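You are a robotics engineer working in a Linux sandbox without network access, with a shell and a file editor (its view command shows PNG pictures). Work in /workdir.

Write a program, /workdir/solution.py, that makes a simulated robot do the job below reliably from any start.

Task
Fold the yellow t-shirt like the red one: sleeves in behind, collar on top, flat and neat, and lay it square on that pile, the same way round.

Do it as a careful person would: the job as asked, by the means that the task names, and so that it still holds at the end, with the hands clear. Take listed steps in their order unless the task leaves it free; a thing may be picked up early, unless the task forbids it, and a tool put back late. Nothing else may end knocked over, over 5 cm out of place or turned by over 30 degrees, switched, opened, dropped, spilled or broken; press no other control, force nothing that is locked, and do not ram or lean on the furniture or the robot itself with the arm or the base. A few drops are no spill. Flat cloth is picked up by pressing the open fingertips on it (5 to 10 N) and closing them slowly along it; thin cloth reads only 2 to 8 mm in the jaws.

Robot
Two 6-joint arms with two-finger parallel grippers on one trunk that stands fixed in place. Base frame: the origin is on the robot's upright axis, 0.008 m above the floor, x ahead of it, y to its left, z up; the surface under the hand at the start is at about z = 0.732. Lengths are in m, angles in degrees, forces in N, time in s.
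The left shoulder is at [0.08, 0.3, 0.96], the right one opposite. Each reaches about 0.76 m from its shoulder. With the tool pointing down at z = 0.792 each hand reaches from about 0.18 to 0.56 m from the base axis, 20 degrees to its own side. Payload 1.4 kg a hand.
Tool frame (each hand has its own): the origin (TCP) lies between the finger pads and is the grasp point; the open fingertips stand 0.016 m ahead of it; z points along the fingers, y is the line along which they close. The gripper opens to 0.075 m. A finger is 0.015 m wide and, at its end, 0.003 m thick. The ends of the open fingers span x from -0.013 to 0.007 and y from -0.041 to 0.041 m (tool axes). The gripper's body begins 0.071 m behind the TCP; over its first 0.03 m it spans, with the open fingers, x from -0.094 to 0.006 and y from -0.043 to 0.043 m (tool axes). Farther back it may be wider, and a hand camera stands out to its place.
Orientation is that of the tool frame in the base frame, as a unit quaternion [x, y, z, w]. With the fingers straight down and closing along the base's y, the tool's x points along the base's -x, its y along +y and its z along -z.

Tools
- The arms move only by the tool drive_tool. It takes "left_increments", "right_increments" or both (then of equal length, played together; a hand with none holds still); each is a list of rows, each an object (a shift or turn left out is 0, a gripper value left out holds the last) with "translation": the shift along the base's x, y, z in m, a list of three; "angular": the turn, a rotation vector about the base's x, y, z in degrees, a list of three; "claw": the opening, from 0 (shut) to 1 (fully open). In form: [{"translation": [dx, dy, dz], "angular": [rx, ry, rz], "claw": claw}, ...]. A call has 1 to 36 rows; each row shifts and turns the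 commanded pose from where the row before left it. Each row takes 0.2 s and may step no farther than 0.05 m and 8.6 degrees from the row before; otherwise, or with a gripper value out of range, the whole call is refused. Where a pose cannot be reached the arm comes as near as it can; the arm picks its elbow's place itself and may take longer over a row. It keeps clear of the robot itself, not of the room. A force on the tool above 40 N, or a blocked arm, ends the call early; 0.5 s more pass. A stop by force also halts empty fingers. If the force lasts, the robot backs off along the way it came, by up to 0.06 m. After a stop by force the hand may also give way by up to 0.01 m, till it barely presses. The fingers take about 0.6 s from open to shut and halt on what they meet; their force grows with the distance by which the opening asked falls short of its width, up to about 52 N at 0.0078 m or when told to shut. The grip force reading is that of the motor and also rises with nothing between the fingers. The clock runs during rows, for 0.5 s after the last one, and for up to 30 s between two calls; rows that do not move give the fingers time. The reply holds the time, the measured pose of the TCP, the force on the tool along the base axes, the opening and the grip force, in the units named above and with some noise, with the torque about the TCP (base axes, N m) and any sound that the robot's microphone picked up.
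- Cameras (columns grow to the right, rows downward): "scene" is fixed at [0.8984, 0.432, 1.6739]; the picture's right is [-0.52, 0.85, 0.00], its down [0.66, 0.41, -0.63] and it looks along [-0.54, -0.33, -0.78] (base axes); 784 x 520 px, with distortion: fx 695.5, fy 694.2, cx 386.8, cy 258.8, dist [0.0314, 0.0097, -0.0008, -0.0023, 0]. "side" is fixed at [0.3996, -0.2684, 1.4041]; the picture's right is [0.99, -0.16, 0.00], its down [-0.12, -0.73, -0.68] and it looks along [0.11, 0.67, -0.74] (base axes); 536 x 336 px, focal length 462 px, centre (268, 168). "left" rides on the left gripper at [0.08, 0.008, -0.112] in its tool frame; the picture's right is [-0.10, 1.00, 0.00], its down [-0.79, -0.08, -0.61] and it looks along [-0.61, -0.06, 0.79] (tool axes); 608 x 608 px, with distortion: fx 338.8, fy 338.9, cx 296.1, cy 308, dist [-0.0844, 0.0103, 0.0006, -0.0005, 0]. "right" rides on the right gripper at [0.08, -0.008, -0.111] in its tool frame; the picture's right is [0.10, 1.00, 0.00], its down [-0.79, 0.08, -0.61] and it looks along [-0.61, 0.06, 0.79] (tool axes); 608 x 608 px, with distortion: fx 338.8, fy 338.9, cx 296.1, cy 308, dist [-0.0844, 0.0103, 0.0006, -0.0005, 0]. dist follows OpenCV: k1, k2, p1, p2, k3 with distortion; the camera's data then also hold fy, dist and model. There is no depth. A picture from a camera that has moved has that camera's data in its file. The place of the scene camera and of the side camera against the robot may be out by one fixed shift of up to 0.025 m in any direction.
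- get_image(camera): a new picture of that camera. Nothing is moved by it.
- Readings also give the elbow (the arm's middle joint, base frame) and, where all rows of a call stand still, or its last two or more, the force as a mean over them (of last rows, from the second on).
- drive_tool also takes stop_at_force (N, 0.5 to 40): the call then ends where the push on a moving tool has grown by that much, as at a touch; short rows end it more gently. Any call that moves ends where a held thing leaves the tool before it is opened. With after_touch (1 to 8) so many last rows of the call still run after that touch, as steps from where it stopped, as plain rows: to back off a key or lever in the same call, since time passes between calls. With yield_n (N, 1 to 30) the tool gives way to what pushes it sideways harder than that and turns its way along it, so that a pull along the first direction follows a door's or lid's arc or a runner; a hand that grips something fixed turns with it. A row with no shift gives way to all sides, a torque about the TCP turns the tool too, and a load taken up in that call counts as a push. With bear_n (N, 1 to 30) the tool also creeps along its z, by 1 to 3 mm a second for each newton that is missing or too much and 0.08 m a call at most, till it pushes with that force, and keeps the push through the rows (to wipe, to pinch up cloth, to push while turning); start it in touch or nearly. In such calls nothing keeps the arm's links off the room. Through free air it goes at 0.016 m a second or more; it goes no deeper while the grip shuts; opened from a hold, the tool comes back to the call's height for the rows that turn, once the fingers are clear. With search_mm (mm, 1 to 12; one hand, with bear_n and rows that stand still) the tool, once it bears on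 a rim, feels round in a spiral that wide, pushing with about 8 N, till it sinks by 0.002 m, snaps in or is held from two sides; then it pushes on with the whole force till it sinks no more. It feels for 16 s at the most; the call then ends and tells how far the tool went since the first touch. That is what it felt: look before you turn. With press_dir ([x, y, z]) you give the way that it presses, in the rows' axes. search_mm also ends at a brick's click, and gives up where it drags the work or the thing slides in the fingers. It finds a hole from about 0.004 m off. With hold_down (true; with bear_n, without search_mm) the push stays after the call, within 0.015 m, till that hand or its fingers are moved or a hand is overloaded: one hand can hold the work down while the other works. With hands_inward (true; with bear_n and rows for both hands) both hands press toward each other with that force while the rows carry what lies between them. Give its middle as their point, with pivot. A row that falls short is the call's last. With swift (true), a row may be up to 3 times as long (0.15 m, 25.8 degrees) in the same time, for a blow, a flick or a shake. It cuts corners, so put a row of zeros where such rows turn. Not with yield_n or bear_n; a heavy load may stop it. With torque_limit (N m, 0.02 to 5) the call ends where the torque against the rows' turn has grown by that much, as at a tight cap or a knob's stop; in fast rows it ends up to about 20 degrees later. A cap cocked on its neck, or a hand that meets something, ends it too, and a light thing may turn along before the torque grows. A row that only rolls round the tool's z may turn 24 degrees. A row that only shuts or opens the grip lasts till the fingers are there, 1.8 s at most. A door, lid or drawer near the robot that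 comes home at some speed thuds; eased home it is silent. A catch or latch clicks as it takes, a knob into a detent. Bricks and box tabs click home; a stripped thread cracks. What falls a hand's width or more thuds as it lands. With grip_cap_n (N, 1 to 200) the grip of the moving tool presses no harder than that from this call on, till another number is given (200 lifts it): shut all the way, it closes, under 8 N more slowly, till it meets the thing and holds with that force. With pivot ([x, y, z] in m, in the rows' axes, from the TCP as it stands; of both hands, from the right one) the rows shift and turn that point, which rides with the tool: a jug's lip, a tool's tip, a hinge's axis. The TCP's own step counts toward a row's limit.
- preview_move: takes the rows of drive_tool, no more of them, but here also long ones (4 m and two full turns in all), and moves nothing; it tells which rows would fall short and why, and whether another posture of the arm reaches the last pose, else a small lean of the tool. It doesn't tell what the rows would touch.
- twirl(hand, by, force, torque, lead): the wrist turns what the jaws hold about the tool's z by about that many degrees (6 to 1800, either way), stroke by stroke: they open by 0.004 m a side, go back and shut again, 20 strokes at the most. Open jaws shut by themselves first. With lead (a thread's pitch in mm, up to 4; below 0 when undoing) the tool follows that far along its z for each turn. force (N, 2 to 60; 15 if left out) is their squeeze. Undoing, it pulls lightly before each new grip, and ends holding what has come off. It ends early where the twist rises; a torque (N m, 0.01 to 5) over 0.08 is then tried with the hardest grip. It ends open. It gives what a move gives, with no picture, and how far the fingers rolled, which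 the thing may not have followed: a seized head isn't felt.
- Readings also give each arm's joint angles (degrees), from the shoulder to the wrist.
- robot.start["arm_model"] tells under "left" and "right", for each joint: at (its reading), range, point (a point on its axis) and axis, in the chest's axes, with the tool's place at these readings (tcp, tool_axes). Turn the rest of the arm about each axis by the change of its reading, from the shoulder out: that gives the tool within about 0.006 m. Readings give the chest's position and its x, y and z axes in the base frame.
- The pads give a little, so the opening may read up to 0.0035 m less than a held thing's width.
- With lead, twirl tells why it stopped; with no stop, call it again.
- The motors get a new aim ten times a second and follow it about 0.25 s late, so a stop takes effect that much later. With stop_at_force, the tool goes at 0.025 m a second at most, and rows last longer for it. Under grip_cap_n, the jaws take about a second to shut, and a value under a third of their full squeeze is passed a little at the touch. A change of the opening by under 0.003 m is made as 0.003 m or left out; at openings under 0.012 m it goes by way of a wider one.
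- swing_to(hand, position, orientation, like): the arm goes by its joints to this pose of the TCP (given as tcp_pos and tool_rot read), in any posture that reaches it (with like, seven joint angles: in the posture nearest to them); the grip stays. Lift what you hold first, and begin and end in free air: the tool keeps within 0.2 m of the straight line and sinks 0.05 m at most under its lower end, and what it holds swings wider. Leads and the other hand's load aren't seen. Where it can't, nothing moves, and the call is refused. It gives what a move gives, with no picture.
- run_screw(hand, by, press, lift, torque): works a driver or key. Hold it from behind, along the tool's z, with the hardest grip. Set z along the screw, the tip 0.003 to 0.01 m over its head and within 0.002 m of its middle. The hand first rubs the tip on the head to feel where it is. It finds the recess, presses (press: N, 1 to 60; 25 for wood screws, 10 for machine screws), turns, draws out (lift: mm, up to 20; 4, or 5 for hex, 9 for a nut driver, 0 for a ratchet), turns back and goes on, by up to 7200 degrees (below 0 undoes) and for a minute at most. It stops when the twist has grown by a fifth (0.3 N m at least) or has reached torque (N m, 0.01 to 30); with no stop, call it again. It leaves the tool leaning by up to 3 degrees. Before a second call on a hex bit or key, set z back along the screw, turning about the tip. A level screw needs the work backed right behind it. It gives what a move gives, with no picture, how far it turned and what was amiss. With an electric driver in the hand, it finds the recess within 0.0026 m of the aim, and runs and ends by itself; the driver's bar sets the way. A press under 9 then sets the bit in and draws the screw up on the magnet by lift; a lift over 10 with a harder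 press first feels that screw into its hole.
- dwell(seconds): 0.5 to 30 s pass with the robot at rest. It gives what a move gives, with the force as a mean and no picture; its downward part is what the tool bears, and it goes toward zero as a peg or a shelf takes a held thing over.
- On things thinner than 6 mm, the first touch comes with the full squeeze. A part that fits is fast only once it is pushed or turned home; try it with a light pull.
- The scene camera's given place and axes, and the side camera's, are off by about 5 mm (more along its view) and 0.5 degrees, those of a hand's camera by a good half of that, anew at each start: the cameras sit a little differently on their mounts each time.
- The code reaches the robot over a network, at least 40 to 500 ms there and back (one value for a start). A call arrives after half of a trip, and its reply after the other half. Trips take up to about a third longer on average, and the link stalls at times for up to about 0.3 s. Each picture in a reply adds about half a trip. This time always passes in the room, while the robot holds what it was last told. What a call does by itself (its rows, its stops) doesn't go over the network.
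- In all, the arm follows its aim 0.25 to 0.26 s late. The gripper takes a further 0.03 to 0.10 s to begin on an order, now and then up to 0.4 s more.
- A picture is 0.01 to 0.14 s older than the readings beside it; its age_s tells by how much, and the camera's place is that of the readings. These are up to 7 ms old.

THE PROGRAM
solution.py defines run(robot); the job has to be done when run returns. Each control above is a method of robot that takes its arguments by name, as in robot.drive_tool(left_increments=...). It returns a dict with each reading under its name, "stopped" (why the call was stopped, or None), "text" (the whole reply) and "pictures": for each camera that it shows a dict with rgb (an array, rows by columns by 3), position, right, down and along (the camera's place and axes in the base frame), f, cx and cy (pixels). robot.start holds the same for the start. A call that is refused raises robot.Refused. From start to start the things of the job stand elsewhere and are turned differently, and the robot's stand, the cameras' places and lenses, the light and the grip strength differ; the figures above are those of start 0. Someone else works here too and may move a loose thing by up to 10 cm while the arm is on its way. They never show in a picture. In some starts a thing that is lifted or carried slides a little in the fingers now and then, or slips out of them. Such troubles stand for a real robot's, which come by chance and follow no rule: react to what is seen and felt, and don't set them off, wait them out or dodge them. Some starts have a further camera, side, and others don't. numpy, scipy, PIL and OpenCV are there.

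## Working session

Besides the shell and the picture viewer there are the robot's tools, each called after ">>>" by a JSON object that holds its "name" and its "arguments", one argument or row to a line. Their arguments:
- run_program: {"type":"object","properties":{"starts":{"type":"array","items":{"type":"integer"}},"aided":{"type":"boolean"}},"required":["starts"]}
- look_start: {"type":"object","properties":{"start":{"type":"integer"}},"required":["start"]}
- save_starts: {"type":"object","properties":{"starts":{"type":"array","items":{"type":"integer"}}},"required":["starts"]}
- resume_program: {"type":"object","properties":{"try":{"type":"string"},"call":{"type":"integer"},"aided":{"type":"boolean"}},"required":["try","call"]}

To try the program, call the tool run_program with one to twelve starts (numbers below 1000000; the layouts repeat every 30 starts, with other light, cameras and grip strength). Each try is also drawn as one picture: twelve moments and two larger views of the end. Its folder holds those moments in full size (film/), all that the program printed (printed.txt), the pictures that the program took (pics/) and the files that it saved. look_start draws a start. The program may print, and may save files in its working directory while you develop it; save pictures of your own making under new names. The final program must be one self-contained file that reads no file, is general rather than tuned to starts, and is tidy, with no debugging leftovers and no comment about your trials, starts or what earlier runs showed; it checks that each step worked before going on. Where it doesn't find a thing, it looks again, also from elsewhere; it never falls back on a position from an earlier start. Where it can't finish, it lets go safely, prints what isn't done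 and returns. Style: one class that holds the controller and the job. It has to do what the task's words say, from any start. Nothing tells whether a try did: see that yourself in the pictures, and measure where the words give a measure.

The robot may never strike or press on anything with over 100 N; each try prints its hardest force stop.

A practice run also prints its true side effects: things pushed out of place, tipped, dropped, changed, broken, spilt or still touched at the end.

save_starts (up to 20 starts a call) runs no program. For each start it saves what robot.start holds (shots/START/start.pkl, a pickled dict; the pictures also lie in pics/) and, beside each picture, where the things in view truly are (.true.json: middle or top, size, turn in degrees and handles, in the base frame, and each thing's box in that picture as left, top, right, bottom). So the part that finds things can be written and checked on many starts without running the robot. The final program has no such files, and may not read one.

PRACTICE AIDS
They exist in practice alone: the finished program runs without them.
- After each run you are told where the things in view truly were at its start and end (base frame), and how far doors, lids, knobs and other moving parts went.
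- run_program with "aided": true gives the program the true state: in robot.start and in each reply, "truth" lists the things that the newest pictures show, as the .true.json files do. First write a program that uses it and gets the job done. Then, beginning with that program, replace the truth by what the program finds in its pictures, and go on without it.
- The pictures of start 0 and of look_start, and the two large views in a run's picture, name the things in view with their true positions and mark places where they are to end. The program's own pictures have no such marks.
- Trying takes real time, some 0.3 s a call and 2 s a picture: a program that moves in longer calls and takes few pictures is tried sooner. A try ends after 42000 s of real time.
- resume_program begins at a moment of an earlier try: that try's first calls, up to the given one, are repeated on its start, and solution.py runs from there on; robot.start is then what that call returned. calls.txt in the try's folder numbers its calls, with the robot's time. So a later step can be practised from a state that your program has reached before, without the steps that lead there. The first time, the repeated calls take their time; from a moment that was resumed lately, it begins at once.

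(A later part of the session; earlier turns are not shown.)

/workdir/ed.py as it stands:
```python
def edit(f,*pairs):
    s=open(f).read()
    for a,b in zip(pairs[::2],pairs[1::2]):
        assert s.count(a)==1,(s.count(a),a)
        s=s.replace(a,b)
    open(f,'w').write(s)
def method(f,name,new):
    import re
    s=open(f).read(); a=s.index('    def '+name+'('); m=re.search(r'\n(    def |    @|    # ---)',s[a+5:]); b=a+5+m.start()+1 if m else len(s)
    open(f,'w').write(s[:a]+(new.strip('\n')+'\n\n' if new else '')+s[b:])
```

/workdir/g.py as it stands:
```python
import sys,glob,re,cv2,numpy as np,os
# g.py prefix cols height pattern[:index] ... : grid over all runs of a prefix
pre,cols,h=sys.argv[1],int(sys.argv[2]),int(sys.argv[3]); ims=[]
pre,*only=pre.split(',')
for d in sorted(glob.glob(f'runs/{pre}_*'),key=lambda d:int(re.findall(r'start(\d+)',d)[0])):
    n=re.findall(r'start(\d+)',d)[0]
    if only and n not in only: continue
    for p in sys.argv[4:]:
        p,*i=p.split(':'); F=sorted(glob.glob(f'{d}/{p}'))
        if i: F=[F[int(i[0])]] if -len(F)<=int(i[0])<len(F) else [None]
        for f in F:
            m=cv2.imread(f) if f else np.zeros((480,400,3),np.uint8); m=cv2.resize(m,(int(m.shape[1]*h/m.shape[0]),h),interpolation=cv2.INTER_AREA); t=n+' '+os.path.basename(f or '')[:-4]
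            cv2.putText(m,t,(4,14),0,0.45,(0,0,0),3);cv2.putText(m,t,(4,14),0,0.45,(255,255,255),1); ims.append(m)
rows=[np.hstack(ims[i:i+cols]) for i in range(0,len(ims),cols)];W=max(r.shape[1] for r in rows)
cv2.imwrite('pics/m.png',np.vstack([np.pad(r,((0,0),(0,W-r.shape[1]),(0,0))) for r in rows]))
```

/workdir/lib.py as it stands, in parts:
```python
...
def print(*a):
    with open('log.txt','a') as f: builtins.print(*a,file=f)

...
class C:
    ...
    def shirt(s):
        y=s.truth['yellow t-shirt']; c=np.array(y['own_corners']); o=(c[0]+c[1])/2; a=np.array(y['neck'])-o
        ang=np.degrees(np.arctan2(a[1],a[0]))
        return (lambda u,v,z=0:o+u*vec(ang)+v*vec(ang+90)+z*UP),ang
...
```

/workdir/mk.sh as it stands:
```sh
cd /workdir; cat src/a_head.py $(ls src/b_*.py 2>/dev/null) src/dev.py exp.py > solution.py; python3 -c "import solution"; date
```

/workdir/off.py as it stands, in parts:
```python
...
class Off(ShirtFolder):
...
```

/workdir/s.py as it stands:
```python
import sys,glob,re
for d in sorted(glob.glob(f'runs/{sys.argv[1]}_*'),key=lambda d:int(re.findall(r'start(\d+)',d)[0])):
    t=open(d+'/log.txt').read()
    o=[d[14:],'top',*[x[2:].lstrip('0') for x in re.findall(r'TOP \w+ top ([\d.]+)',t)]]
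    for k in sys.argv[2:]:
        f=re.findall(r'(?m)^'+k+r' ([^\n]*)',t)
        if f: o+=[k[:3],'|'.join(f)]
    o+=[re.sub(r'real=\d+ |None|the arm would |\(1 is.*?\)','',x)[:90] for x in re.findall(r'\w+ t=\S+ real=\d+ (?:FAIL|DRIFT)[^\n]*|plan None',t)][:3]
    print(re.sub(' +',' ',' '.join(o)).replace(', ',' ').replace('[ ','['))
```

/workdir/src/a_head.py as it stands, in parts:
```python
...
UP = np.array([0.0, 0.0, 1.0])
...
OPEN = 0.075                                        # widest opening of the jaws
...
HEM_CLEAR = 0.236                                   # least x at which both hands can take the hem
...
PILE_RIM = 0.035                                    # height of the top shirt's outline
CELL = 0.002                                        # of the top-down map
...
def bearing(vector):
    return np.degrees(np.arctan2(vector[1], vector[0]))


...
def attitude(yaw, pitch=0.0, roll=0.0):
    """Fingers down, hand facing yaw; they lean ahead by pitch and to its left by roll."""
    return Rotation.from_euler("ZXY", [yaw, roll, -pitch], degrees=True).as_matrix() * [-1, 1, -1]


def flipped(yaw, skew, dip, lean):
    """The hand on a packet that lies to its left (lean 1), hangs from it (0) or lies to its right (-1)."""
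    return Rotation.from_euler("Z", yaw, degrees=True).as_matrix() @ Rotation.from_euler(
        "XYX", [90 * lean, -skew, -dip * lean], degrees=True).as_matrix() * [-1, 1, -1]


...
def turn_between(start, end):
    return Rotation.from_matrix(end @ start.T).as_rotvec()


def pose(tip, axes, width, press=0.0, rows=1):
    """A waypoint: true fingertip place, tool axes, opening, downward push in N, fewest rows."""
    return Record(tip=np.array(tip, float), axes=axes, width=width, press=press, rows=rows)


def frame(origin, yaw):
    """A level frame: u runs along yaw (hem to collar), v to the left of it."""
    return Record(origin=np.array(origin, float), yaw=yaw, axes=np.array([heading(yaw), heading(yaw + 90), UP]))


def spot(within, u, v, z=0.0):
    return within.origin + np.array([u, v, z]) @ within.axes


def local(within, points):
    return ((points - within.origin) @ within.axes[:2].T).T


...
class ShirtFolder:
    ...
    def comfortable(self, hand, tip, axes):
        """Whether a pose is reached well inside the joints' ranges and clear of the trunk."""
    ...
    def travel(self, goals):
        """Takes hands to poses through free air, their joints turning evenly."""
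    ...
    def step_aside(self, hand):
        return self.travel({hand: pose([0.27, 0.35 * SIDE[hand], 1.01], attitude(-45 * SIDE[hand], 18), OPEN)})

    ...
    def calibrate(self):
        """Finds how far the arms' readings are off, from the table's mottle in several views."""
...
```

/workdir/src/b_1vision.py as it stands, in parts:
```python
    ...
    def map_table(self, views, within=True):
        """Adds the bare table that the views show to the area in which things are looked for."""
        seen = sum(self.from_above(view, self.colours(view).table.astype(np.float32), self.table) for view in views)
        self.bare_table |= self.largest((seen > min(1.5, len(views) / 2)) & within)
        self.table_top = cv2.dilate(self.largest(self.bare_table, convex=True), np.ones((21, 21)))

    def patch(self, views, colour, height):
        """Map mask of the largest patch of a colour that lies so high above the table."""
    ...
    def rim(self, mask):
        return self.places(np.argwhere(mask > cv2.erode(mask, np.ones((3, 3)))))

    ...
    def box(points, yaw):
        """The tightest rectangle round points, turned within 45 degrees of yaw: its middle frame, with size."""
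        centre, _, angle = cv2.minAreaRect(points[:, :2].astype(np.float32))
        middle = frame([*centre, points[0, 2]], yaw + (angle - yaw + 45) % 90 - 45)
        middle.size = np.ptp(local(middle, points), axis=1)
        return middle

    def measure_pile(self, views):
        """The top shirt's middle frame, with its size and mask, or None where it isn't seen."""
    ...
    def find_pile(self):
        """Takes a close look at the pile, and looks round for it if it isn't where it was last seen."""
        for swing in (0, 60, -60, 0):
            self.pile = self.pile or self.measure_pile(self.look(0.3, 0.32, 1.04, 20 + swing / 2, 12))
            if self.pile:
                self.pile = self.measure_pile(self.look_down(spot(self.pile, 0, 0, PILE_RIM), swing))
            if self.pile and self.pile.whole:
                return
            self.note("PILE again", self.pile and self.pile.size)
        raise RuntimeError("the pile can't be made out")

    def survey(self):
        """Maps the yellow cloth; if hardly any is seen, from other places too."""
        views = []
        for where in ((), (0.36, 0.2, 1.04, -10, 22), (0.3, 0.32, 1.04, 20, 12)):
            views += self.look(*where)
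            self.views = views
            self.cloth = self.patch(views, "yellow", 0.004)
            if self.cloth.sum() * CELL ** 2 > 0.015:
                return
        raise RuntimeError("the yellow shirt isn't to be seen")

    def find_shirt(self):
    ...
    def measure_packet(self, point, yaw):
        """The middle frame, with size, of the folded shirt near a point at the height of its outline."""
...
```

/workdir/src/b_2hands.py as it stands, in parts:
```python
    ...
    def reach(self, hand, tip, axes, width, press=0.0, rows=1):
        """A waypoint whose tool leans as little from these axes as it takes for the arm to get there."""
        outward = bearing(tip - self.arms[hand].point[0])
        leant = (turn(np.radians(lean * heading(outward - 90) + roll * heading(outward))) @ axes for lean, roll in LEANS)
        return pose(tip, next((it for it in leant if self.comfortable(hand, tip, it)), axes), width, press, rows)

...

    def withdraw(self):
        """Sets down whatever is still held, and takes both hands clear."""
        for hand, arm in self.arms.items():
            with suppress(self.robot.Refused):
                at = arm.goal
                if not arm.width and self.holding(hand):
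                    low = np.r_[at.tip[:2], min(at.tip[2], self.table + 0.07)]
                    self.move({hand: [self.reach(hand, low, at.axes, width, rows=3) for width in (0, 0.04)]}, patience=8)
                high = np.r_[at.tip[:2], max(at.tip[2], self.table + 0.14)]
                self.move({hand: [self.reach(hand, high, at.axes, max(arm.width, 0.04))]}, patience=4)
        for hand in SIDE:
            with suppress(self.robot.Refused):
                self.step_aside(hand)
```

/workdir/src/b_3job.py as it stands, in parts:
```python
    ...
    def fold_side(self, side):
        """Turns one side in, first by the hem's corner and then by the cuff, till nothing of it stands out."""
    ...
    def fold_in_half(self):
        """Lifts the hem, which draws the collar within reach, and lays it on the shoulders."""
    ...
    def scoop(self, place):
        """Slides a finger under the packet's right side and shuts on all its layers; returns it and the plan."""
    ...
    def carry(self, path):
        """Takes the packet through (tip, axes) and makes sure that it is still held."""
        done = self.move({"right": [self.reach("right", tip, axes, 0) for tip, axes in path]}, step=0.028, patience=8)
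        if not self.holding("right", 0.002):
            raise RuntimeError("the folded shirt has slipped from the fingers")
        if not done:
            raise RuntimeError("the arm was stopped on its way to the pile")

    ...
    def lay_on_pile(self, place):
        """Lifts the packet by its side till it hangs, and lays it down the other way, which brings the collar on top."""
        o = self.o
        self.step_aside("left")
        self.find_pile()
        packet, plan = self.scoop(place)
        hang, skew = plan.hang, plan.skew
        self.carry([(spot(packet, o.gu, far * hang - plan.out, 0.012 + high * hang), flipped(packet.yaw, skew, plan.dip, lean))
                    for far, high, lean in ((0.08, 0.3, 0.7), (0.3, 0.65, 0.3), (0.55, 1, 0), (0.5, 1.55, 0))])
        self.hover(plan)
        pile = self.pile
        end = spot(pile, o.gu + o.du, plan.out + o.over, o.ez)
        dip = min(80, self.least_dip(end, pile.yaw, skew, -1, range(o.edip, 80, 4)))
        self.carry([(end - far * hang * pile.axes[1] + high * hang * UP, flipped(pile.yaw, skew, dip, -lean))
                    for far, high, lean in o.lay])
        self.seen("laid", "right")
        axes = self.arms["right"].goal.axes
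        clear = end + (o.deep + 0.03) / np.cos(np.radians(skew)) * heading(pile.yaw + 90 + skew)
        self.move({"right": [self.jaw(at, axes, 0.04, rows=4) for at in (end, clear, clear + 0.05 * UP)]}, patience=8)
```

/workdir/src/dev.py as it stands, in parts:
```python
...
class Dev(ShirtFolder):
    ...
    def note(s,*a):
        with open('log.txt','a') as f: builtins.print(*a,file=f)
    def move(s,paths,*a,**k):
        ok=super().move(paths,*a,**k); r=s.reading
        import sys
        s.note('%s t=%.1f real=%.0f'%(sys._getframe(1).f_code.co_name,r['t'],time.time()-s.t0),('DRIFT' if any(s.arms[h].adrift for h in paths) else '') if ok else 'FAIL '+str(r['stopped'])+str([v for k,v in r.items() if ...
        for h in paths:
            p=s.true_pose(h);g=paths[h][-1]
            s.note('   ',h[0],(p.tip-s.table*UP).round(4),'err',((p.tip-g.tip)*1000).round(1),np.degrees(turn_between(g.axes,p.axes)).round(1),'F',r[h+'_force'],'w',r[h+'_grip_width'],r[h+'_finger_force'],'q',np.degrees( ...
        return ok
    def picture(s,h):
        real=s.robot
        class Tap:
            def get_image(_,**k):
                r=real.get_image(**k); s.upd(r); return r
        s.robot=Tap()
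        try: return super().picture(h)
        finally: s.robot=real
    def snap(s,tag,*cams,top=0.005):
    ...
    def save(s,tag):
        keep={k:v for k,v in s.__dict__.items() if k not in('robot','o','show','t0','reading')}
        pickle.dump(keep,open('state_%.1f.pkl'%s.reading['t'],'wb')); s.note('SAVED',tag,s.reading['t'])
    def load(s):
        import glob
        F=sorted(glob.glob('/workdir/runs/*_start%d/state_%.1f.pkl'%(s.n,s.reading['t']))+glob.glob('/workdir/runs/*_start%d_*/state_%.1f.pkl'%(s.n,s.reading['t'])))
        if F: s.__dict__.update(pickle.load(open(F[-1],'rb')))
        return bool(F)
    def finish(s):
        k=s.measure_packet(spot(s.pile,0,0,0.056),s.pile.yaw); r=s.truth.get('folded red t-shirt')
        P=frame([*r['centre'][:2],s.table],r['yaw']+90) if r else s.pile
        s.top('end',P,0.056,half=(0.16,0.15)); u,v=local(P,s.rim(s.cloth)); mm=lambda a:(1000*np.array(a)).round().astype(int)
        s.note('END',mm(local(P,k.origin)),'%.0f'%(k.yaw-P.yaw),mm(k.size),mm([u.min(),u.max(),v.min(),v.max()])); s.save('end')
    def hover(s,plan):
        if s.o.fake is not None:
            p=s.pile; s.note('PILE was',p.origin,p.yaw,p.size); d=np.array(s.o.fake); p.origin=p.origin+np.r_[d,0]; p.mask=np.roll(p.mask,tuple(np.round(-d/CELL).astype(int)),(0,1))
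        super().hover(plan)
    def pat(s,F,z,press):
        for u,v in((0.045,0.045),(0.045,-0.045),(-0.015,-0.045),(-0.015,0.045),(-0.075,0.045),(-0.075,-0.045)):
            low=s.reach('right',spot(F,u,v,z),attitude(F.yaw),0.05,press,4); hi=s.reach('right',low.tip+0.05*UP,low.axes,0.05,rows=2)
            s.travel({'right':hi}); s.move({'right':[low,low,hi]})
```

```bash
cd /workdir && python3 s.py 018 PILE PACKET CARRY HELD END; python3 g.py 018 6 240 'T*packet*:0' 'T*end*'
```

```text
122 top 30 39 42 89 PAC [199 175] -1.4 CAR 55 28 20 HEL 0.007 END [1 -7] 8 [209 157] [-97 112 -97 66]
124 top 28 34 38 82 PAC [197 187] -4.2 CAR 40 28 20 HEL 0.008 END [10 -4] -1 [198 163] [-89 108 -86 77]
126 top 23 24 38 84 PAC [195 183] -1.8 CAR 25 28 20 HEL 0.007 END [14 -9] 5 [184 180] [-84 103 -95 82] fold_in_half t=161.6 DRIFT fold_in_half t=165.6 DRIFT let_go t=167.5 DRIFT
127 top 30 24 34 92 PAC [203 177] -1.0 CAR 0 28 20 HEL 0.0079 END [-2 -15] 9 [195 205] [-111 99 -109 93]
129 top 31 33 41 99 PIL was [0.405 -0.378 0.7403] 0.0 [0.182 0.168]|moved [0.4485 -0.3652 0.7403] 9.162341117858887 [0.1031 0.1564] False PAC [195 169] 2.2 CAR 15 28 20 HEL 0.0076 END [49 1] 13 [171 174] [-47 142 -87 85]
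132 top 23 26 36 84 79 PAC [197 178] -1.5 CAR 15 28 24 HEL 0.008 END [5 -5] -1 [190 183] [-91 98 -97 87]|[2 -3] -0 [192 181] [-94 98 -94 87] travel t=258.0 FAIL ["row 2 (row 2: meet the robot's body; short by 0.004 m and 0.0 degree pat t=258.9 FAIL ["row 1 (row 1: meet the robot's body; short by 0.015 m and 0.0 degrees)" travel t=259.9 FAIL ["row 1 (row 1: meet the robot's body; short by 0.027 m and 0.0 degree
133 top 23 25 37 84 PAC [198 182] -1.8 CAR 50 28 20 HEL 0.0075 END [11 -8] -5 [200 177] [-93 107 -96 87]
134 top 30 33 47 109 PIL was [0.4574 -0.3394 0.7419] 19.983112335205078 [0.1849 0.1731]|moved [0.4911 -0.3717 0.7419] -31.865982055664062 [0.1244 0.2177] False PAC [201 178] -3.2 CAR 5 28 20 HEL 0.0077 END [21 -47] -55 [166 190] [-81 129 -154 55]
135 top 22 25 36 84 PAC [193 172] -3.5 CAR 30 28 20 HEL 0.0077 END [6 -7] 0 [188 171] [-88 100 -93 78]
137 top 23 23 44 85 72 PAC [203 180] -2.0 CAR 10 28 20 HEL 0.0077 END [-1 -11] -4 [195 174] [-103 100 -101 80]|[-1 -9] -4 [198 175] [-105 101 -100 81]
138 top 26 25 33 83 76 PAC [193 180] 2.7 CAR 15 28 20 HEL 0.0069 END [11 -9] 3 [183 177] [-84 104 -99 80]|[12 -8] 3 [189 173] [-86 104 -96 80] travel t=285.8 FAIL ["row 3 (row 3: meet the robot's body; short by 0.009 m and 0.0 degree pat t=286.8 FAIL ["row 1 (row 1: meet the robot's body; short by 0.017 m and 0.0 degrees)" travel t=288.5 DRIFT
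139 top 24 23 36 84 76 PAC [202 177] -0.0 CAR 0 28 20 HEL 0.0076 END [2 -1] -3 [193 177] [-93 101 -91 89]|[-1 1] -3 [202 172] [-103 99 -88 89]
```

View /workdir/pics/m.png

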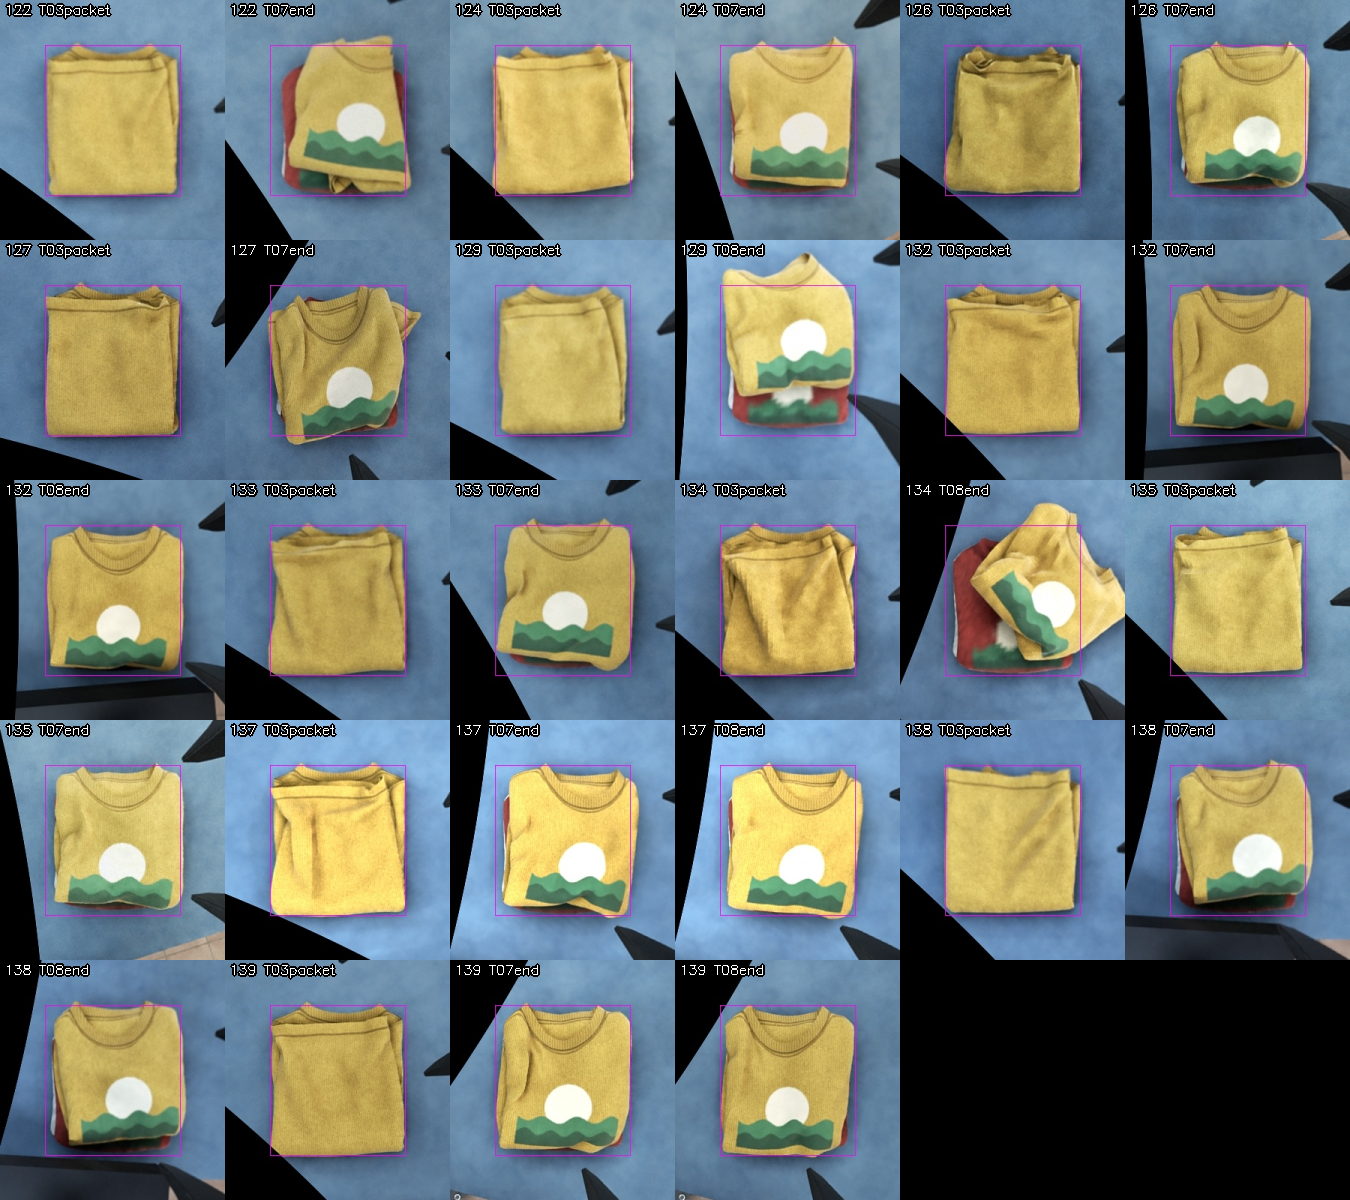

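```bash
cd /workdir && python3 g.py 018,122,127,129,133,139 6 230 '*held*' '*hang_right*:0' '*laid*'
```

```text
(no output)
```

View /workdir/pics/m.png

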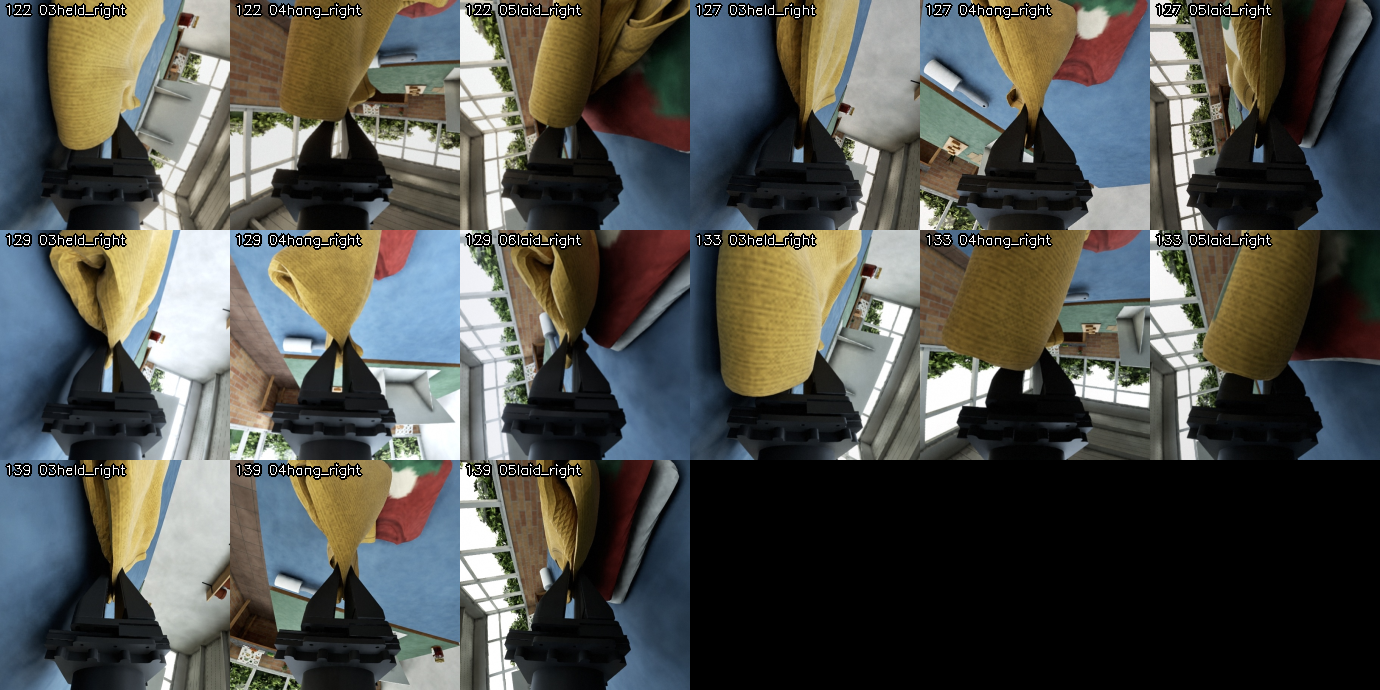

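```bash
cd /workdir && cat > e.py <<'E'
from ed import *
f='src/b_3job.py'
method(f,'hover','')
edit(f,'''        self.step_aside("left")
        self.find_pile()
''','''        post = np.array([0.3, 0.32, 1.17])
        self.travel({"left": self.reach("left", post, attitude(bearing(self.pile.origin - post), 42), OPEN)})
        self.find_pile()
        before = self.sight_pile()
''','''        self.hover(plan)
        pile = self.pile
''','''        pile = self.pile
        self.carry([(spot(pile, o.gu, -0.09, hang + 0.09), flipped(pile.yaw, skew, 0, 0))])
        now = self.sight_pile()
        self.note("SIGHT", *[(np.round(1000 * local(pile, it.origin)).astype(int), round(it.yaw - pile.yaw)) for it in (before, now) if it])
        if before and now and np.linalg.norm(now.origin - before.origin) + 0.001 * abs(now.yaw - before.yaw) > 0.014:
            vars(pile).update(vars(frame(pile.origin + now.origin - before.origin, pile.yaw + now.yaw - before.yaw)))
''','''        packet, plan = self.scoop(place)
''','''        if o.prepat:
            self.pat(self.measure_packet(place, self.shirt.yaw), 0.006, o.prepat)
        packet, plan = self.scoop(place)
''')
f='src/b_1vision.py'
edit(f,'''    def survey(self):''','''    def sight_pile(self):
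        """The pile's middle frame as the resting left hand sees it from afar, or None."""
        mask = self.patch([self.picture("left")], "red", PILE_RIM)
        return self.box(self.rim(mask), self.pile.yaw) if mask.sum() * CELL ** 2 > 0.015 else None

    def survey(self):''')
f='src/b_2hands.py'
edit(f,'''    def withdraw(self):''','''    def pat(self, packet, height, press):
        """Presses the folded shirt down to that height with the right hand's fingertips, all round its edge."""
        path = []
        for u, v in self.o.pats:
            tip = spot(packet, u, v, height)
            tip[0] = max(tip[0], HEM_CLEAR)
            axes = min((self.reach("right", tip + 0.05 * UP, attitude(packet.yaw + swing), 0.05).axes for swing in (0, 90, -90)),
                       key=lambda it: it[2, 2] + (not self.comfortable("right", tip + 0.05 * UP, it)))
            high = pose(tip + 0.05 * UP, axes, 0.05)
            path += [high, self.reach("right", tip, axes, 0.05, press, 4), high]
        self.travel({"right": path[0]})
        self.move({"right": path[1:]}, patience=8)

    def withdraw(self):''')
f='src/dev.py'
s=open(f).read(); s=s[:s.index('    def hover(s')]+'''    def carry(s,path):
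        if not(s.o.watch and len(path)>4): return super().carry(path)
        t=spot(s.pile,0.12,0.3,0.2); t[0]=min(t[0],.56); t[1]=max(t[1],-0.03); back=s.arms['left'].goal
        s.travel({'left':s.reach('left',t,attitude(bearing(s.pile.origin-t),62),OPEN)})
        for p in(None,path[:1],path[1:2],path[2:3]):
            if p: super().carry(p)
            s.snap('W%02d'%s.k,'left')
        s.travel({'left':back}); super().carry(path[3:])
'''
open(f,'w').write(s)
E
python3 e.py; cat > exp.py <<'E'
STD=((1.2,1.05,0),(1.15,0.8,0.1),(0.85,0.5,0.5),(0.5,0.24,0.85),(0.25,0.1,1),(0,0,1))
P6=((0.045,0.045),(0.045,-0.045),(-0.015,-0.045),(-0.015,0.045),(-0.075,0.045),(-0.075,-0.045))
BASE=dict(line=0.007,short=0.028,offset=0.007,gu=0.028,skewcost=0.35,edip=20,deep=0.046,under=0.008,lift=0.004,ez=0.069,over=0.012,du=-0.004,lay=STD,pat=0,prepat=0,pats=P6,watch=1)
V={19:dict(),20:dict(prepat=8),21:dict(),22:dict(prepat=8)}
def run(robot):
    c=Dev(robot); c.o=Record(**{**BASE,**V.get(int(re.findall(r'runs/(\d+)',os.getcwd())[0]),{})}); c.show=()
    try:
        if not c.load():
            views=c.calibrate(); c.map_table(views); c.pile=c.measure_pile(views); c.find_pile(); c.find_shirt()
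            for side in(-1,1): c.fold_side(side)
            c.save('strip'); c.place=c.fold_in_half(); c.save('half')
        c.lay_on_pile(c.place); c.finish()
        if c.o.pat: c.pat(c.pile,0.048,c.o.pat); c.finish()
    except RuntimeError as e: print(e)
    c.withdraw()
E
sh mk.sh; cat > calls.py <<'E'
import sys,glob,re
for d in sorted(glob.glob(f'runs/{sys.argv[1]}_*')):
    C=[l.split() for l in open(d+'/calls.txt') if l[0].isdigit()]
    print(d[5:],[(a,[c[0] for c in C if abs(float(c[1])-float(t))<0.051]) for a,t in re.findall(r'SAVED (\w+) (\S+)',open(d+'/log.txt').read())][:3])
E
python3 calls.py 018
```

```text
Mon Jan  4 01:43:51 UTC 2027
018_start122 [('strip', ['91']), ('half', ['114']), ('end', ['134'])]
018_start124 [('strip', ['91']), ('half', ['114']), ('end', ['134'])]
018_start126 [('strip', ['91']), ('half', ['113']), ('end', ['133'])]
018_start127 [('strip', ['91']), ('half', ['105']), ('end', ['125'])]
018_start129 [('strip', ['91']), ('half', ['114']), ('end', ['141'])]
018_start132 [('strip', ['91']), ('half', ['114']), ('end', ['134'])]
018_start133 [('strip', ['91']), ('half', ['114']), ('end', ['134'])]
018_start134 [('strip', ['91']), ('half', ['105']), ('end', ['132'])]
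018_start135 [('strip', ['91']), ('half', ['105']), ('end', ['125'])]
018_start137 [('strip', ['91']), ('half', ['105']), ('end', ['125'])]
018_start138 [('strip', ['102']), ('half', ['125']), ('end', ['145'])]
018_start139 [('strip', ['91']), ('half', ['105']), ('end', ['125'])]
```

>>> {"name": "resume_program", "arguments": {
  "try": "018_start127",
  "call": 105,
  "aided": true
}}

```text
start 127: the program ran to its end; ended at 268 s after 33 calls; force stops 0; side effects: none; picture: runs/019_start127/film.png
truly, at the start (base frame, m): yellow t-shirt middle [0.487, 0.091, 0.738], its own corners (two of the hem, then the upper outer ends) [[0.252, -0.005, 0.737], [0.325, 0.287, 0.738], [0.642, 0.29, 0.738], [0.529, -0.157, 0.738]], the middle of its top edge [0.662, 0.048, 0.737], 100% lying open; folded red t-shirt middle [0.506, -0.295, 0.766], turned -48.0 degrees; folded white t-shirt middle [0.505, -0.292, 0.745], turned -51.0 degrees
truly, at the end (base frame, m): yellow t-shirt middle [0.497, -0.304, 0.794], its own corners (two of the hem, then the upper outer ends) [[0.529, -0.218, 0.786], [0.631, -0.316, 0.767], [0.465, -0.264, 0.785], [0.545, -0.32, 0.806]], the middle of its top edge [0.559, -0.242, 0.782], 26% lying open; folded red t-shirt middle [0.506, -0.295, 0.766], turned -48.0 degrees; folded white t-shirt middle [0.505, -0.292, 0.745], turned -51.0 degrees
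```

>>> {"name": "resume_program", "arguments": {
  "try": "018_start127",
  "call": 105,
  "aided": true
}}

```text
start 127: the program ran to its end; ended at 288 s after 39 calls; force stops 0; side effects: none; picture: runs/020_start127/film.png
truly, at the start (base frame, m): yellow t-shirt middle [0.487, 0.091, 0.738], its own corners (two of the hem, then the upper outer ends) [[0.252, -0.005, 0.737], [0.325, 0.287, 0.738], [0.642, 0.29, 0.738], [0.529, -0.157, 0.738]], the middle of its top edge [0.662, 0.048, 0.737], 100% lying open; folded red t-shirt middle [0.506, -0.295, 0.766], turned -48.0 degrees; folded white t-shirt middle [0.505, -0.292, 0.745], turned -51.0 degrees
truly, at the end (base frame, m): yellow t-shirt middle [0.488, -0.294, 0.793], its own corners (two of the hem, then the upper outer ends) [[0.517, -0.207, 0.782], [0.601, -0.264, 0.777], [0.455, -0.252, 0.784], [0.541, -0.306, 0.797]], the middle of its top edge [0.547, -0.232, 0.778], 25% lying open; folded red t-shirt middle [0.506, -0.295, 0.766], turned -48.0 degrees; folded white t-shirt middle [0.505, -0.292, 0.745], turned -51.0 degrees
```

>>> {"name": "resume_program", "arguments": {
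  "try": "018_start122",
  "call": 114,
  "aided": true
}}

```text
start 122: the program ran to its end; ended at 264 s after 32 calls; force stops 0; side effects: none; picture: runs/021_start122/film.png
truly, at the start (base frame, m): yellow t-shirt middle [0.448, 0.079, 0.737], its own corners (two of the hem, then the upper outer ends) [[0.253, -0.084, 0.736], [0.234, 0.217, 0.737], [0.535, 0.315, 0.737], [0.563, -0.144, 0.737]], the middle of its top edge [0.628, 0.09, 0.736], 100% lying open; folded red t-shirt middle [0.545, -0.316, 0.765], turned -116.0 degrees
truly, at the end (base frame, m): yellow t-shirt middle [0.535, -0.325, 0.796], its own corners (two of the hem, then the upper outer ends) [[0.612, -0.375, 0.789], [0.558, -0.26, 0.777], [0.526, -0.319, 0.787], [0.525, -0.363, 0.802]], the middle of its top edge [0.612, -0.399, 0.781], 22% lying open; folded red t-shirt middle [0.545, -0.316, 0.765], turned -116.0 degrees; folded white t-shirt middle [0.546, -0.311, 0.744], turned -119.0 degrees
```

>>> {"name": "resume_program", "arguments": {
  "try": "018_start122",
  "call": 114,
  "aided": true
}}

```text
start 122: the program ran to its end; ended at 309 s after 48 calls; force stops 1, the hardest at 40 N; side effects: none; picture: runs/022_start122/film.png
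truly, at the start (base frame, m): yellow t-shirt middle [0.448, 0.079, 0.737], its own corners (two of the hem, then the upper outer ends) [[0.253, -0.084, 0.736], [0.234, 0.217, 0.737], [0.535, 0.315, 0.737], [0.563, -0.144, 0.737]], the middle of its top edge [0.628, 0.09, 0.736], 100% lying open; folded red t-shirt middle [0.545, -0.316, 0.765], turned -116.0 degrees
truly, at the end (base frame, m): yellow t-shirt middle [0.534, -0.327, 0.798], its own corners (two of the hem, then the upper outer ends) [[0.598, -0.381, 0.787], [0.56, -0.264, 0.777], [0.554, -0.319, 0.786], [0.514, -0.359, 0.8]], the middle of its top edge [0.603, -0.41, 0.78], 20% lying open; folded red t-shirt middle [0.545, -0.316, 0.765], turned -116.0 degrees; folded white t-shirt middle [0.546, -0.311, 0.744], turned -119.0 degrees
```

```bash
cd /workdir; python3 s.py '0[12][9012]' SIGHT PACKET HELD END 2>&1 | grep -E "^12[27]"; python3 - <<'E'
import cv2,glob,numpy as np
R=[]
for r in (19,20,21,22):
    d=glob.glob(f'runs/0{r}_*')[0]
    R.append(np.hstack([cv2.resize(cv2.imread(sorted(glob.glob(d+'/T*packet*'))[-1]),(225,240))]+[cv2.resize(cv2.imread(f)[:360,130:490],(240,240),interpolation=cv2.INTER_AREA)[::-1,::-1] for f in sorted(glob.glob(d+'/W*'))]+[cv2.resize(cv2.imread(glob.glob(d+'/T*end*')[0]),(225,240))]))
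cv2.imwrite('pics/m.png',np.vstack(R))
E
```

```text
122 top 42 91 PAC [199 175] -1.4 HEL 0.007 END [3 -20] -4 [192 172] [-95 101 -101 69]
122 top 36 36 103 PAC [202 176] -2.6|[203 175] -3.7 HEL 0.0749|0.0066 END [8 -30] -13 [184 173] [-91 105 -101 68] pat t=234.3 DRIFT travel t=239.1 DRIFT scoop t=247.9 FAIL stopped in row 10 (right hand): the force on the tool passed its limit 
127 top 33 91 SIG (array([13 17]) 3) (array([15 32]) 7) PAC [206 177] -1.5 HEL 0.0079 END [-4 8] 17 [191 183] [-119 104 -76 103] travel t=199.1 FAIL ['row 11 (row 11: joint 4 at its end ; short by 0.022 m and 7.0 degree travel t=253.7 DRIFT
127 top 34 85 SIG (array([13 18]) 3) (array([13 17]) 3) PAC [203 177] -1.3 HEL 0.0066 END [-7 -12] 10 [194 194] [-115 98 -100 92] travel t=199.1 FAIL ['row 11 (row 11: joint 4 at its end ; short by 0.022 m and 7.0 degree travel t=233.3 DRIFT
```

View /workdir/pics/m.png

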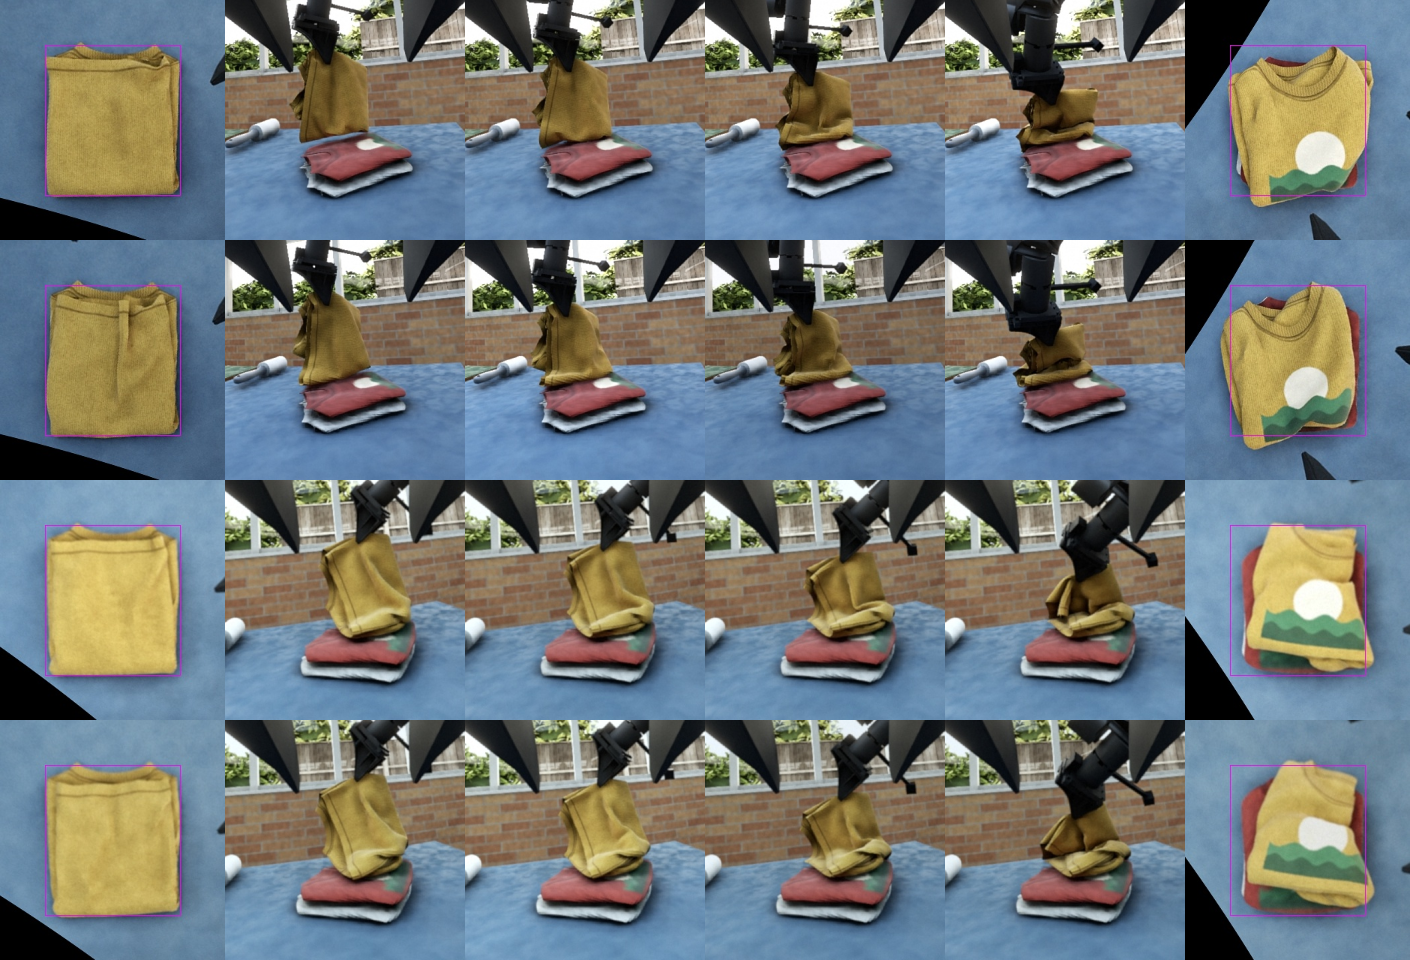

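```bash
cd /workdir && for r in 021_start122 019_start127; do grep -A22 "^HELD" runs/$r/log.txt | grep "^    r" | cut -c1-150; done; cat > t13.py <<'E'
from off import *
c=Off(0)
STD=((1.2,1.05,0),(1.15,0.8,0.1),(0.85,0.5,0.5),(0.5,0.24,0.85),(0.25,0.1,1),(0,0,1))
for d in sorted(glob.glob('runs/018_*')):
    F=sorted(glob.glob(d+'/state_*.pkl'),key=lambda f:float(f.split('_')[-1][:-4]))
    c.__dict__.update(pickle.load(open(F[1],'rb')))
    pk=frame(np.r_[c.place[:2],c.table],c.shirt.yaw-2); sk,dip,ld=map(int,re.findall('CARRY (.*)',open(d+'/log.txt').read())[0].split()); h=.13;p=c.pile
    P=[(spot(pk,.028,f*h-.04,.012+hi*h),flipped(pk.yaw,sk,dip,l)) for f,hi,l in((0.08, 0.3, 0.7), (0.3, 0.65, 0.3), (0.55, 1, 0), (0.5, 1.55, 0))]+[(spot(p,.028,-.09,h+.09),flipped(p.yaw,sk,0,0))]+[(spot(p,.024,.052-f*h,.069+hi*h),flipped(p.yaw,sk,ld,-l)) for f,hi,l in STD]
    print(d[9:],sk,[int(round(np.degrees(np.linalg.norm(turn_between(a,c.reach('right',t,a,0).axes))))) for t,a in P])
E
python3 t13.py; python3 - <<'E'
import cv2,glob,numpy as np
F=[sorted(glob.glob('runs/021_start122/W*'))[0],sorted(glob.glob('runs/019_start127/W*'))[0]]
G=[sorted(glob.glob(f'runs/{r}/pics/*left.png'))[i] for r,i in(('021_start122',1),('019_start127',0),('019_start127',1))]
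print(G)
a=np.hstack([cv2.resize(cv2.imread(f)[60:360,160:460],(600,600),interpolation=cv2.INTER_CUBIC)[::-1,::-1] for f in F])
cv2.imwrite('pics/m.png',np.vstack([a,np.hstack([cv2.imread(g)[:330,100:500] for g in G])]))
E
```

```text
    r [0.4515 0.0899 0.2055] err [-1.8 -0.6 -6.6] [-0.3  0.2  0.2] F [-0.3, -1.2, -1.3] w 0.007 7.3 q [ 55  35  78  26 130  38]
    r [ 0.5249 -0.4145  0.2138] err [-3.1 -0.9 -5.3] [-0.1  0.4  0.4] F [-2.6, 0.9, -0.8] w 0.007 6.7 q [-10   9 115   2 103  11]
    r [ 0.5146 -0.4218  0.1958] err [-4.7  0.2 -8.8] [0.1 0.9 0.2] F [1.6, 0.3, 0.8] w 0.007 6.9 q [-11   9 119  -2 101  10]
    r [ 0.5197 -0.416   0.1683] err [-2.5  0.2 -4. ] [0.3 0.1 0.4] F [0.4, -1.6, 1.0] w 0.007 6.6 q [ -8  14 121  -8 107   5]
    r [ 0.5367 -0.3812  0.1312] err [-2.8  0.4 -2.4] [ 0.1 -0.1  0.3] F [-3.0, 0.2, 0.5] w 0.007 6.6 q [  5  29 113  -8 130 -13]
    r [ 0.589  -0.2833  0.0703] err [0.4 0.1 1.3] [ 0.3 -0.2  0.6] F [-4.3, -4.3, 1.0] w 0.0066 6.1 q [ 21  69  63  27 157 -21]
    r [0.4914 0.1096 0.2053] err [ 1.2  0.  -8.5] [-0.2  0.2 -0.2] F [0.9, 0.9, -0.9] w 0.0066 29.3 q [41 53 36 57 88 62]
    r [ 0.5894 -0.3458  0.2154] err [ 0.9  1.  -4.8] [ 0.4  0.1 -0.7] F [-8.1, -0.1, -3.7] w 0.0066 29.7 q [ -2  51  33  74  90 -41]
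    r [ 0.5916 -0.3569  0.1977] err [-1.6  1.  -8. ] [ 0.5  0.7 -0.6] F [-4.8, 0.0, -2.3] w 0.0066 29.7 q [ -3  51  37  71  90 -42]
    r [ 0.5879 -0.3531  0.1651] err [-1. -0. -8.] [ 0.3  0.  -0.5] F [5.5, 0.5, 2.1] w 0.0066 29.5 q [ -1  52  44  66  95 -41]
    r [ 0.5615 -0.3225  0.1228] err [ -1.3   1.5 -11.2] [0.8 0.8 0.1] F [0.5, -1.0, -0.2] w 0.0066 29.0 q [ 10  38  85  32 118 -35]
    r [ 0.49   -0.2413  0.0634] err [ 1.3  0.5 -5.6] [0.7 0.3 0.3] F [-1.0, -2.4, 1.3] w 0.0066 29.0 q [ 33  47 112  -6 157 -21]
start122 55 [0, 0, 0, 0, 0, 0, 0, 0, 0, 0, 0]
start124 40 [0, 0, 0, 0, 0, 0, 0, 0, 0, 0, 0]
start126 25 [0, 0, 0, 0, 0, 0, 0, 0, 0, 0, 0]
start127 0 [0, 0, 24, 28, 16, 16, 8, 0, 0, 0, 0]
start129 15 [0, 0, 12, 20, 0, 0, 0, 0, 0, 0, 0]
start132 15 [0, 0, 0, 8, 0, 0, 0, 0, 0, 0, 4]
start133 50 [0, 0, 0, 0, 0, 0, 0, 0, 0, 0, 0]
start134 5 [0, 0, 16, 24, 12, 8, 0, 0, 0, 0, 0]
start135 30 [0, 0, 0, 0, 0, 0, 0, 0, 0, 0, 0]
start137 10 [0, 0, 16, 20, 0, 0, 0, 0, 0, 0, 0]
start138 15 [0, 4, 24, 28, 0, 0, 0, 0, 0, 0, 0]
start139 0 [0, 0, 12, 20, 12, 12, 4, 0, 0, 0, 0]
['runs/021_start122/pics/158_left.png', 'runs/019_start127/pics/139_left.png', 'runs/019_start127/pics/149_left.png']
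```

View /workdir/pics/m.png

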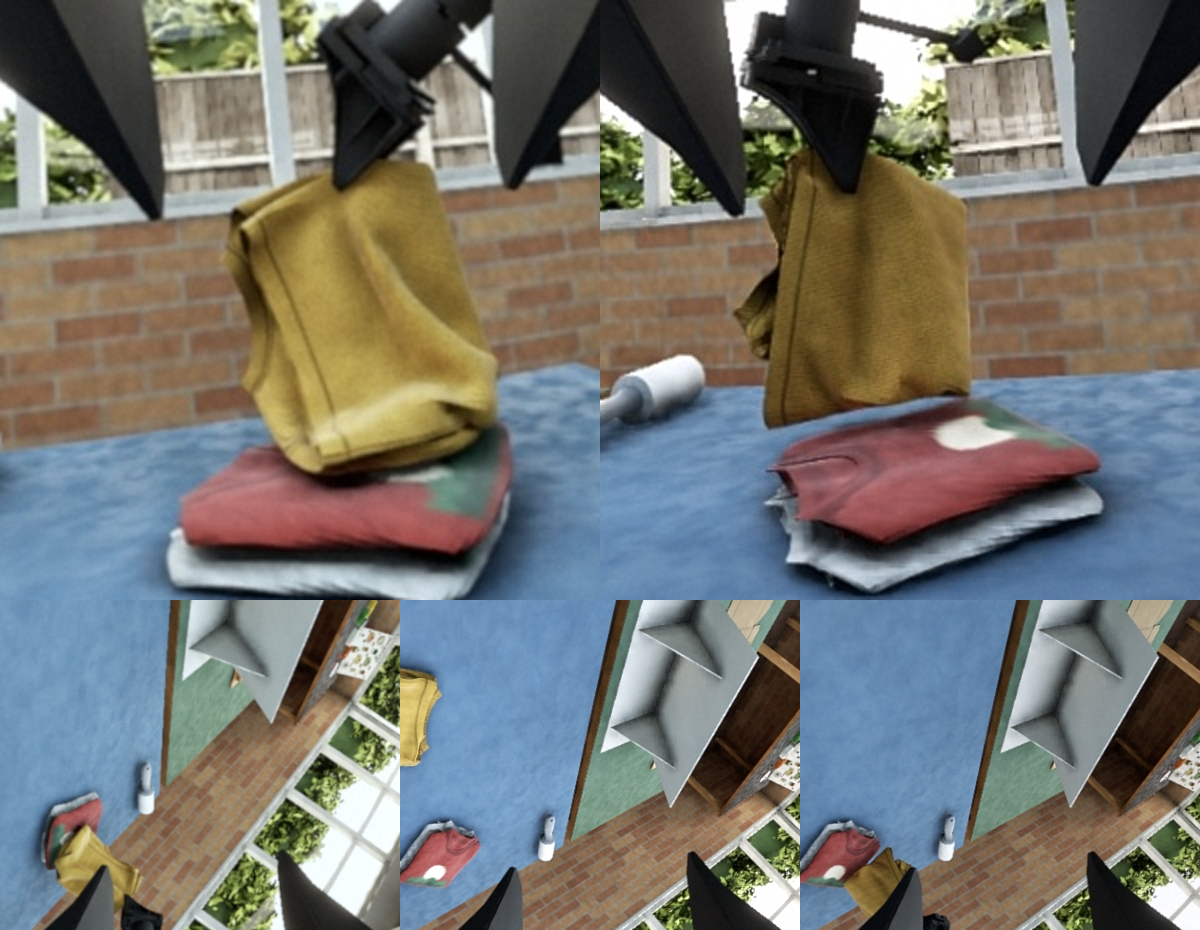

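```bash
cd /workdir && grep -B6 -A1 "scoop t=247.9" runs/022_start122/log.txt | cut -c1-150; for d in runs/018_*; do echo ${d#*start} $(grep -B2 "^HELD" $d/log.txt | head -1 | sed 's/.* w /w /;s/q .*//') $(grep -B1 "^PINCH" $d/log.txt | grep " w " | sed 's/.* w //;s/q .*//' | tr '\n' '|'); done; grep -n -i "claw\|grip" runs/021_start122/printed.txt | head -3
```

```text
TOP packet top 0.036 0.29 [[0.246, -0.026], [0.224, 0.041], [0.185, -0.049], [0.174, 0.029], [0.263, -0.008]]
PACKET [202 176] -2.6
CARRY 55 28 20
travel t=244.9 real=89 
    r [ 0.4134 -0.0327  0.106 ] err [-0.7  0.3  0.4] [-0.  -0.2  0. ] F [0.5, 0.0, 2.5] w 0.0749 0.1 q [ 29  25 149 -56  83  88]
WRONG 0
scoop t=247.9 real=92 FAIL stopped in row 10 (right hand): the force on the tool passed its limit at 40 N (the readings are from after the stop); the 
    r [ 0.4147 -0.0288  0.0364] err [-38.1 -52.5  23.9] [-0.4  0.1 -1.6] F [0.4, -0.1, 0.4] w 0.0749 0.1 q [ 30  45 146 -73  86  89]
122 w 0.007 8.2 0.0031 50.8 |0.0016 51.5 |0.0031 51.4 |0.002 48.4 |0.0027 50.6 |
124 w 0.008 12.6 0.003 50.1 |0.0014 41.8 |0.0029 49.8 |0.0014 50.2 |0.0027 50.1 |
126 w 0.007 16.7 0.0032 60.4 |0.0016 59.7 |0.0019 60.1 |0.0013 59.9 |0.0029 59.7 |
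127 w 0.0079 18.5 0.002 50.1 |0.0017 49.6 |0.0026 50.1 |0.0033 7.7 |0.0033 16.1 |
129 w 0.0076 17.6 0.002 52.1 |0.0018 52.1 |0.0034 52.2 |0.0022 7.3 |0.0025 52.2 |
132 w 0.008 16.6 0.0029 60.0 |0.0021 59.4 |0.0032 59.5 |0.0021 6.5 |0.0023 60.4 |
133 w 0.0075 34.7 0.002 54.8 |0.0018 54.9 |0.0027 55.1 |0.0025 11.1 |0.0032 11.9 |
134 w 0.0077 15.8 0.0019 59.6 |0.0014 56.9 |0.0019 50.3 |0.001 59.7 |0.0024 60.2 |
135 w 0.0077 18.2 0.0028 56.4 |0.0018 57.3 |0.002 56.5 |0.0018 57.2 |0.0036 5.4 |
137 w 0.0077 16.9 0.0029 58.0 |0.0014 57.8 |0.0023 56.9 |0.0018 58.0 |0.0029 57.8 |
138 w 0.0069 14.7 0.0046 6.6 |0.0005 58.5 |0.0021 57.7 |0.003 57.9 |0.0016 57.7 |0.0028 57.7 |
139 w 0.0076 40.1 0.002 57.7 |0.0019 58.5 |0.002 57.8 |0.0011 57.8 |0.0026 57.6 |
```

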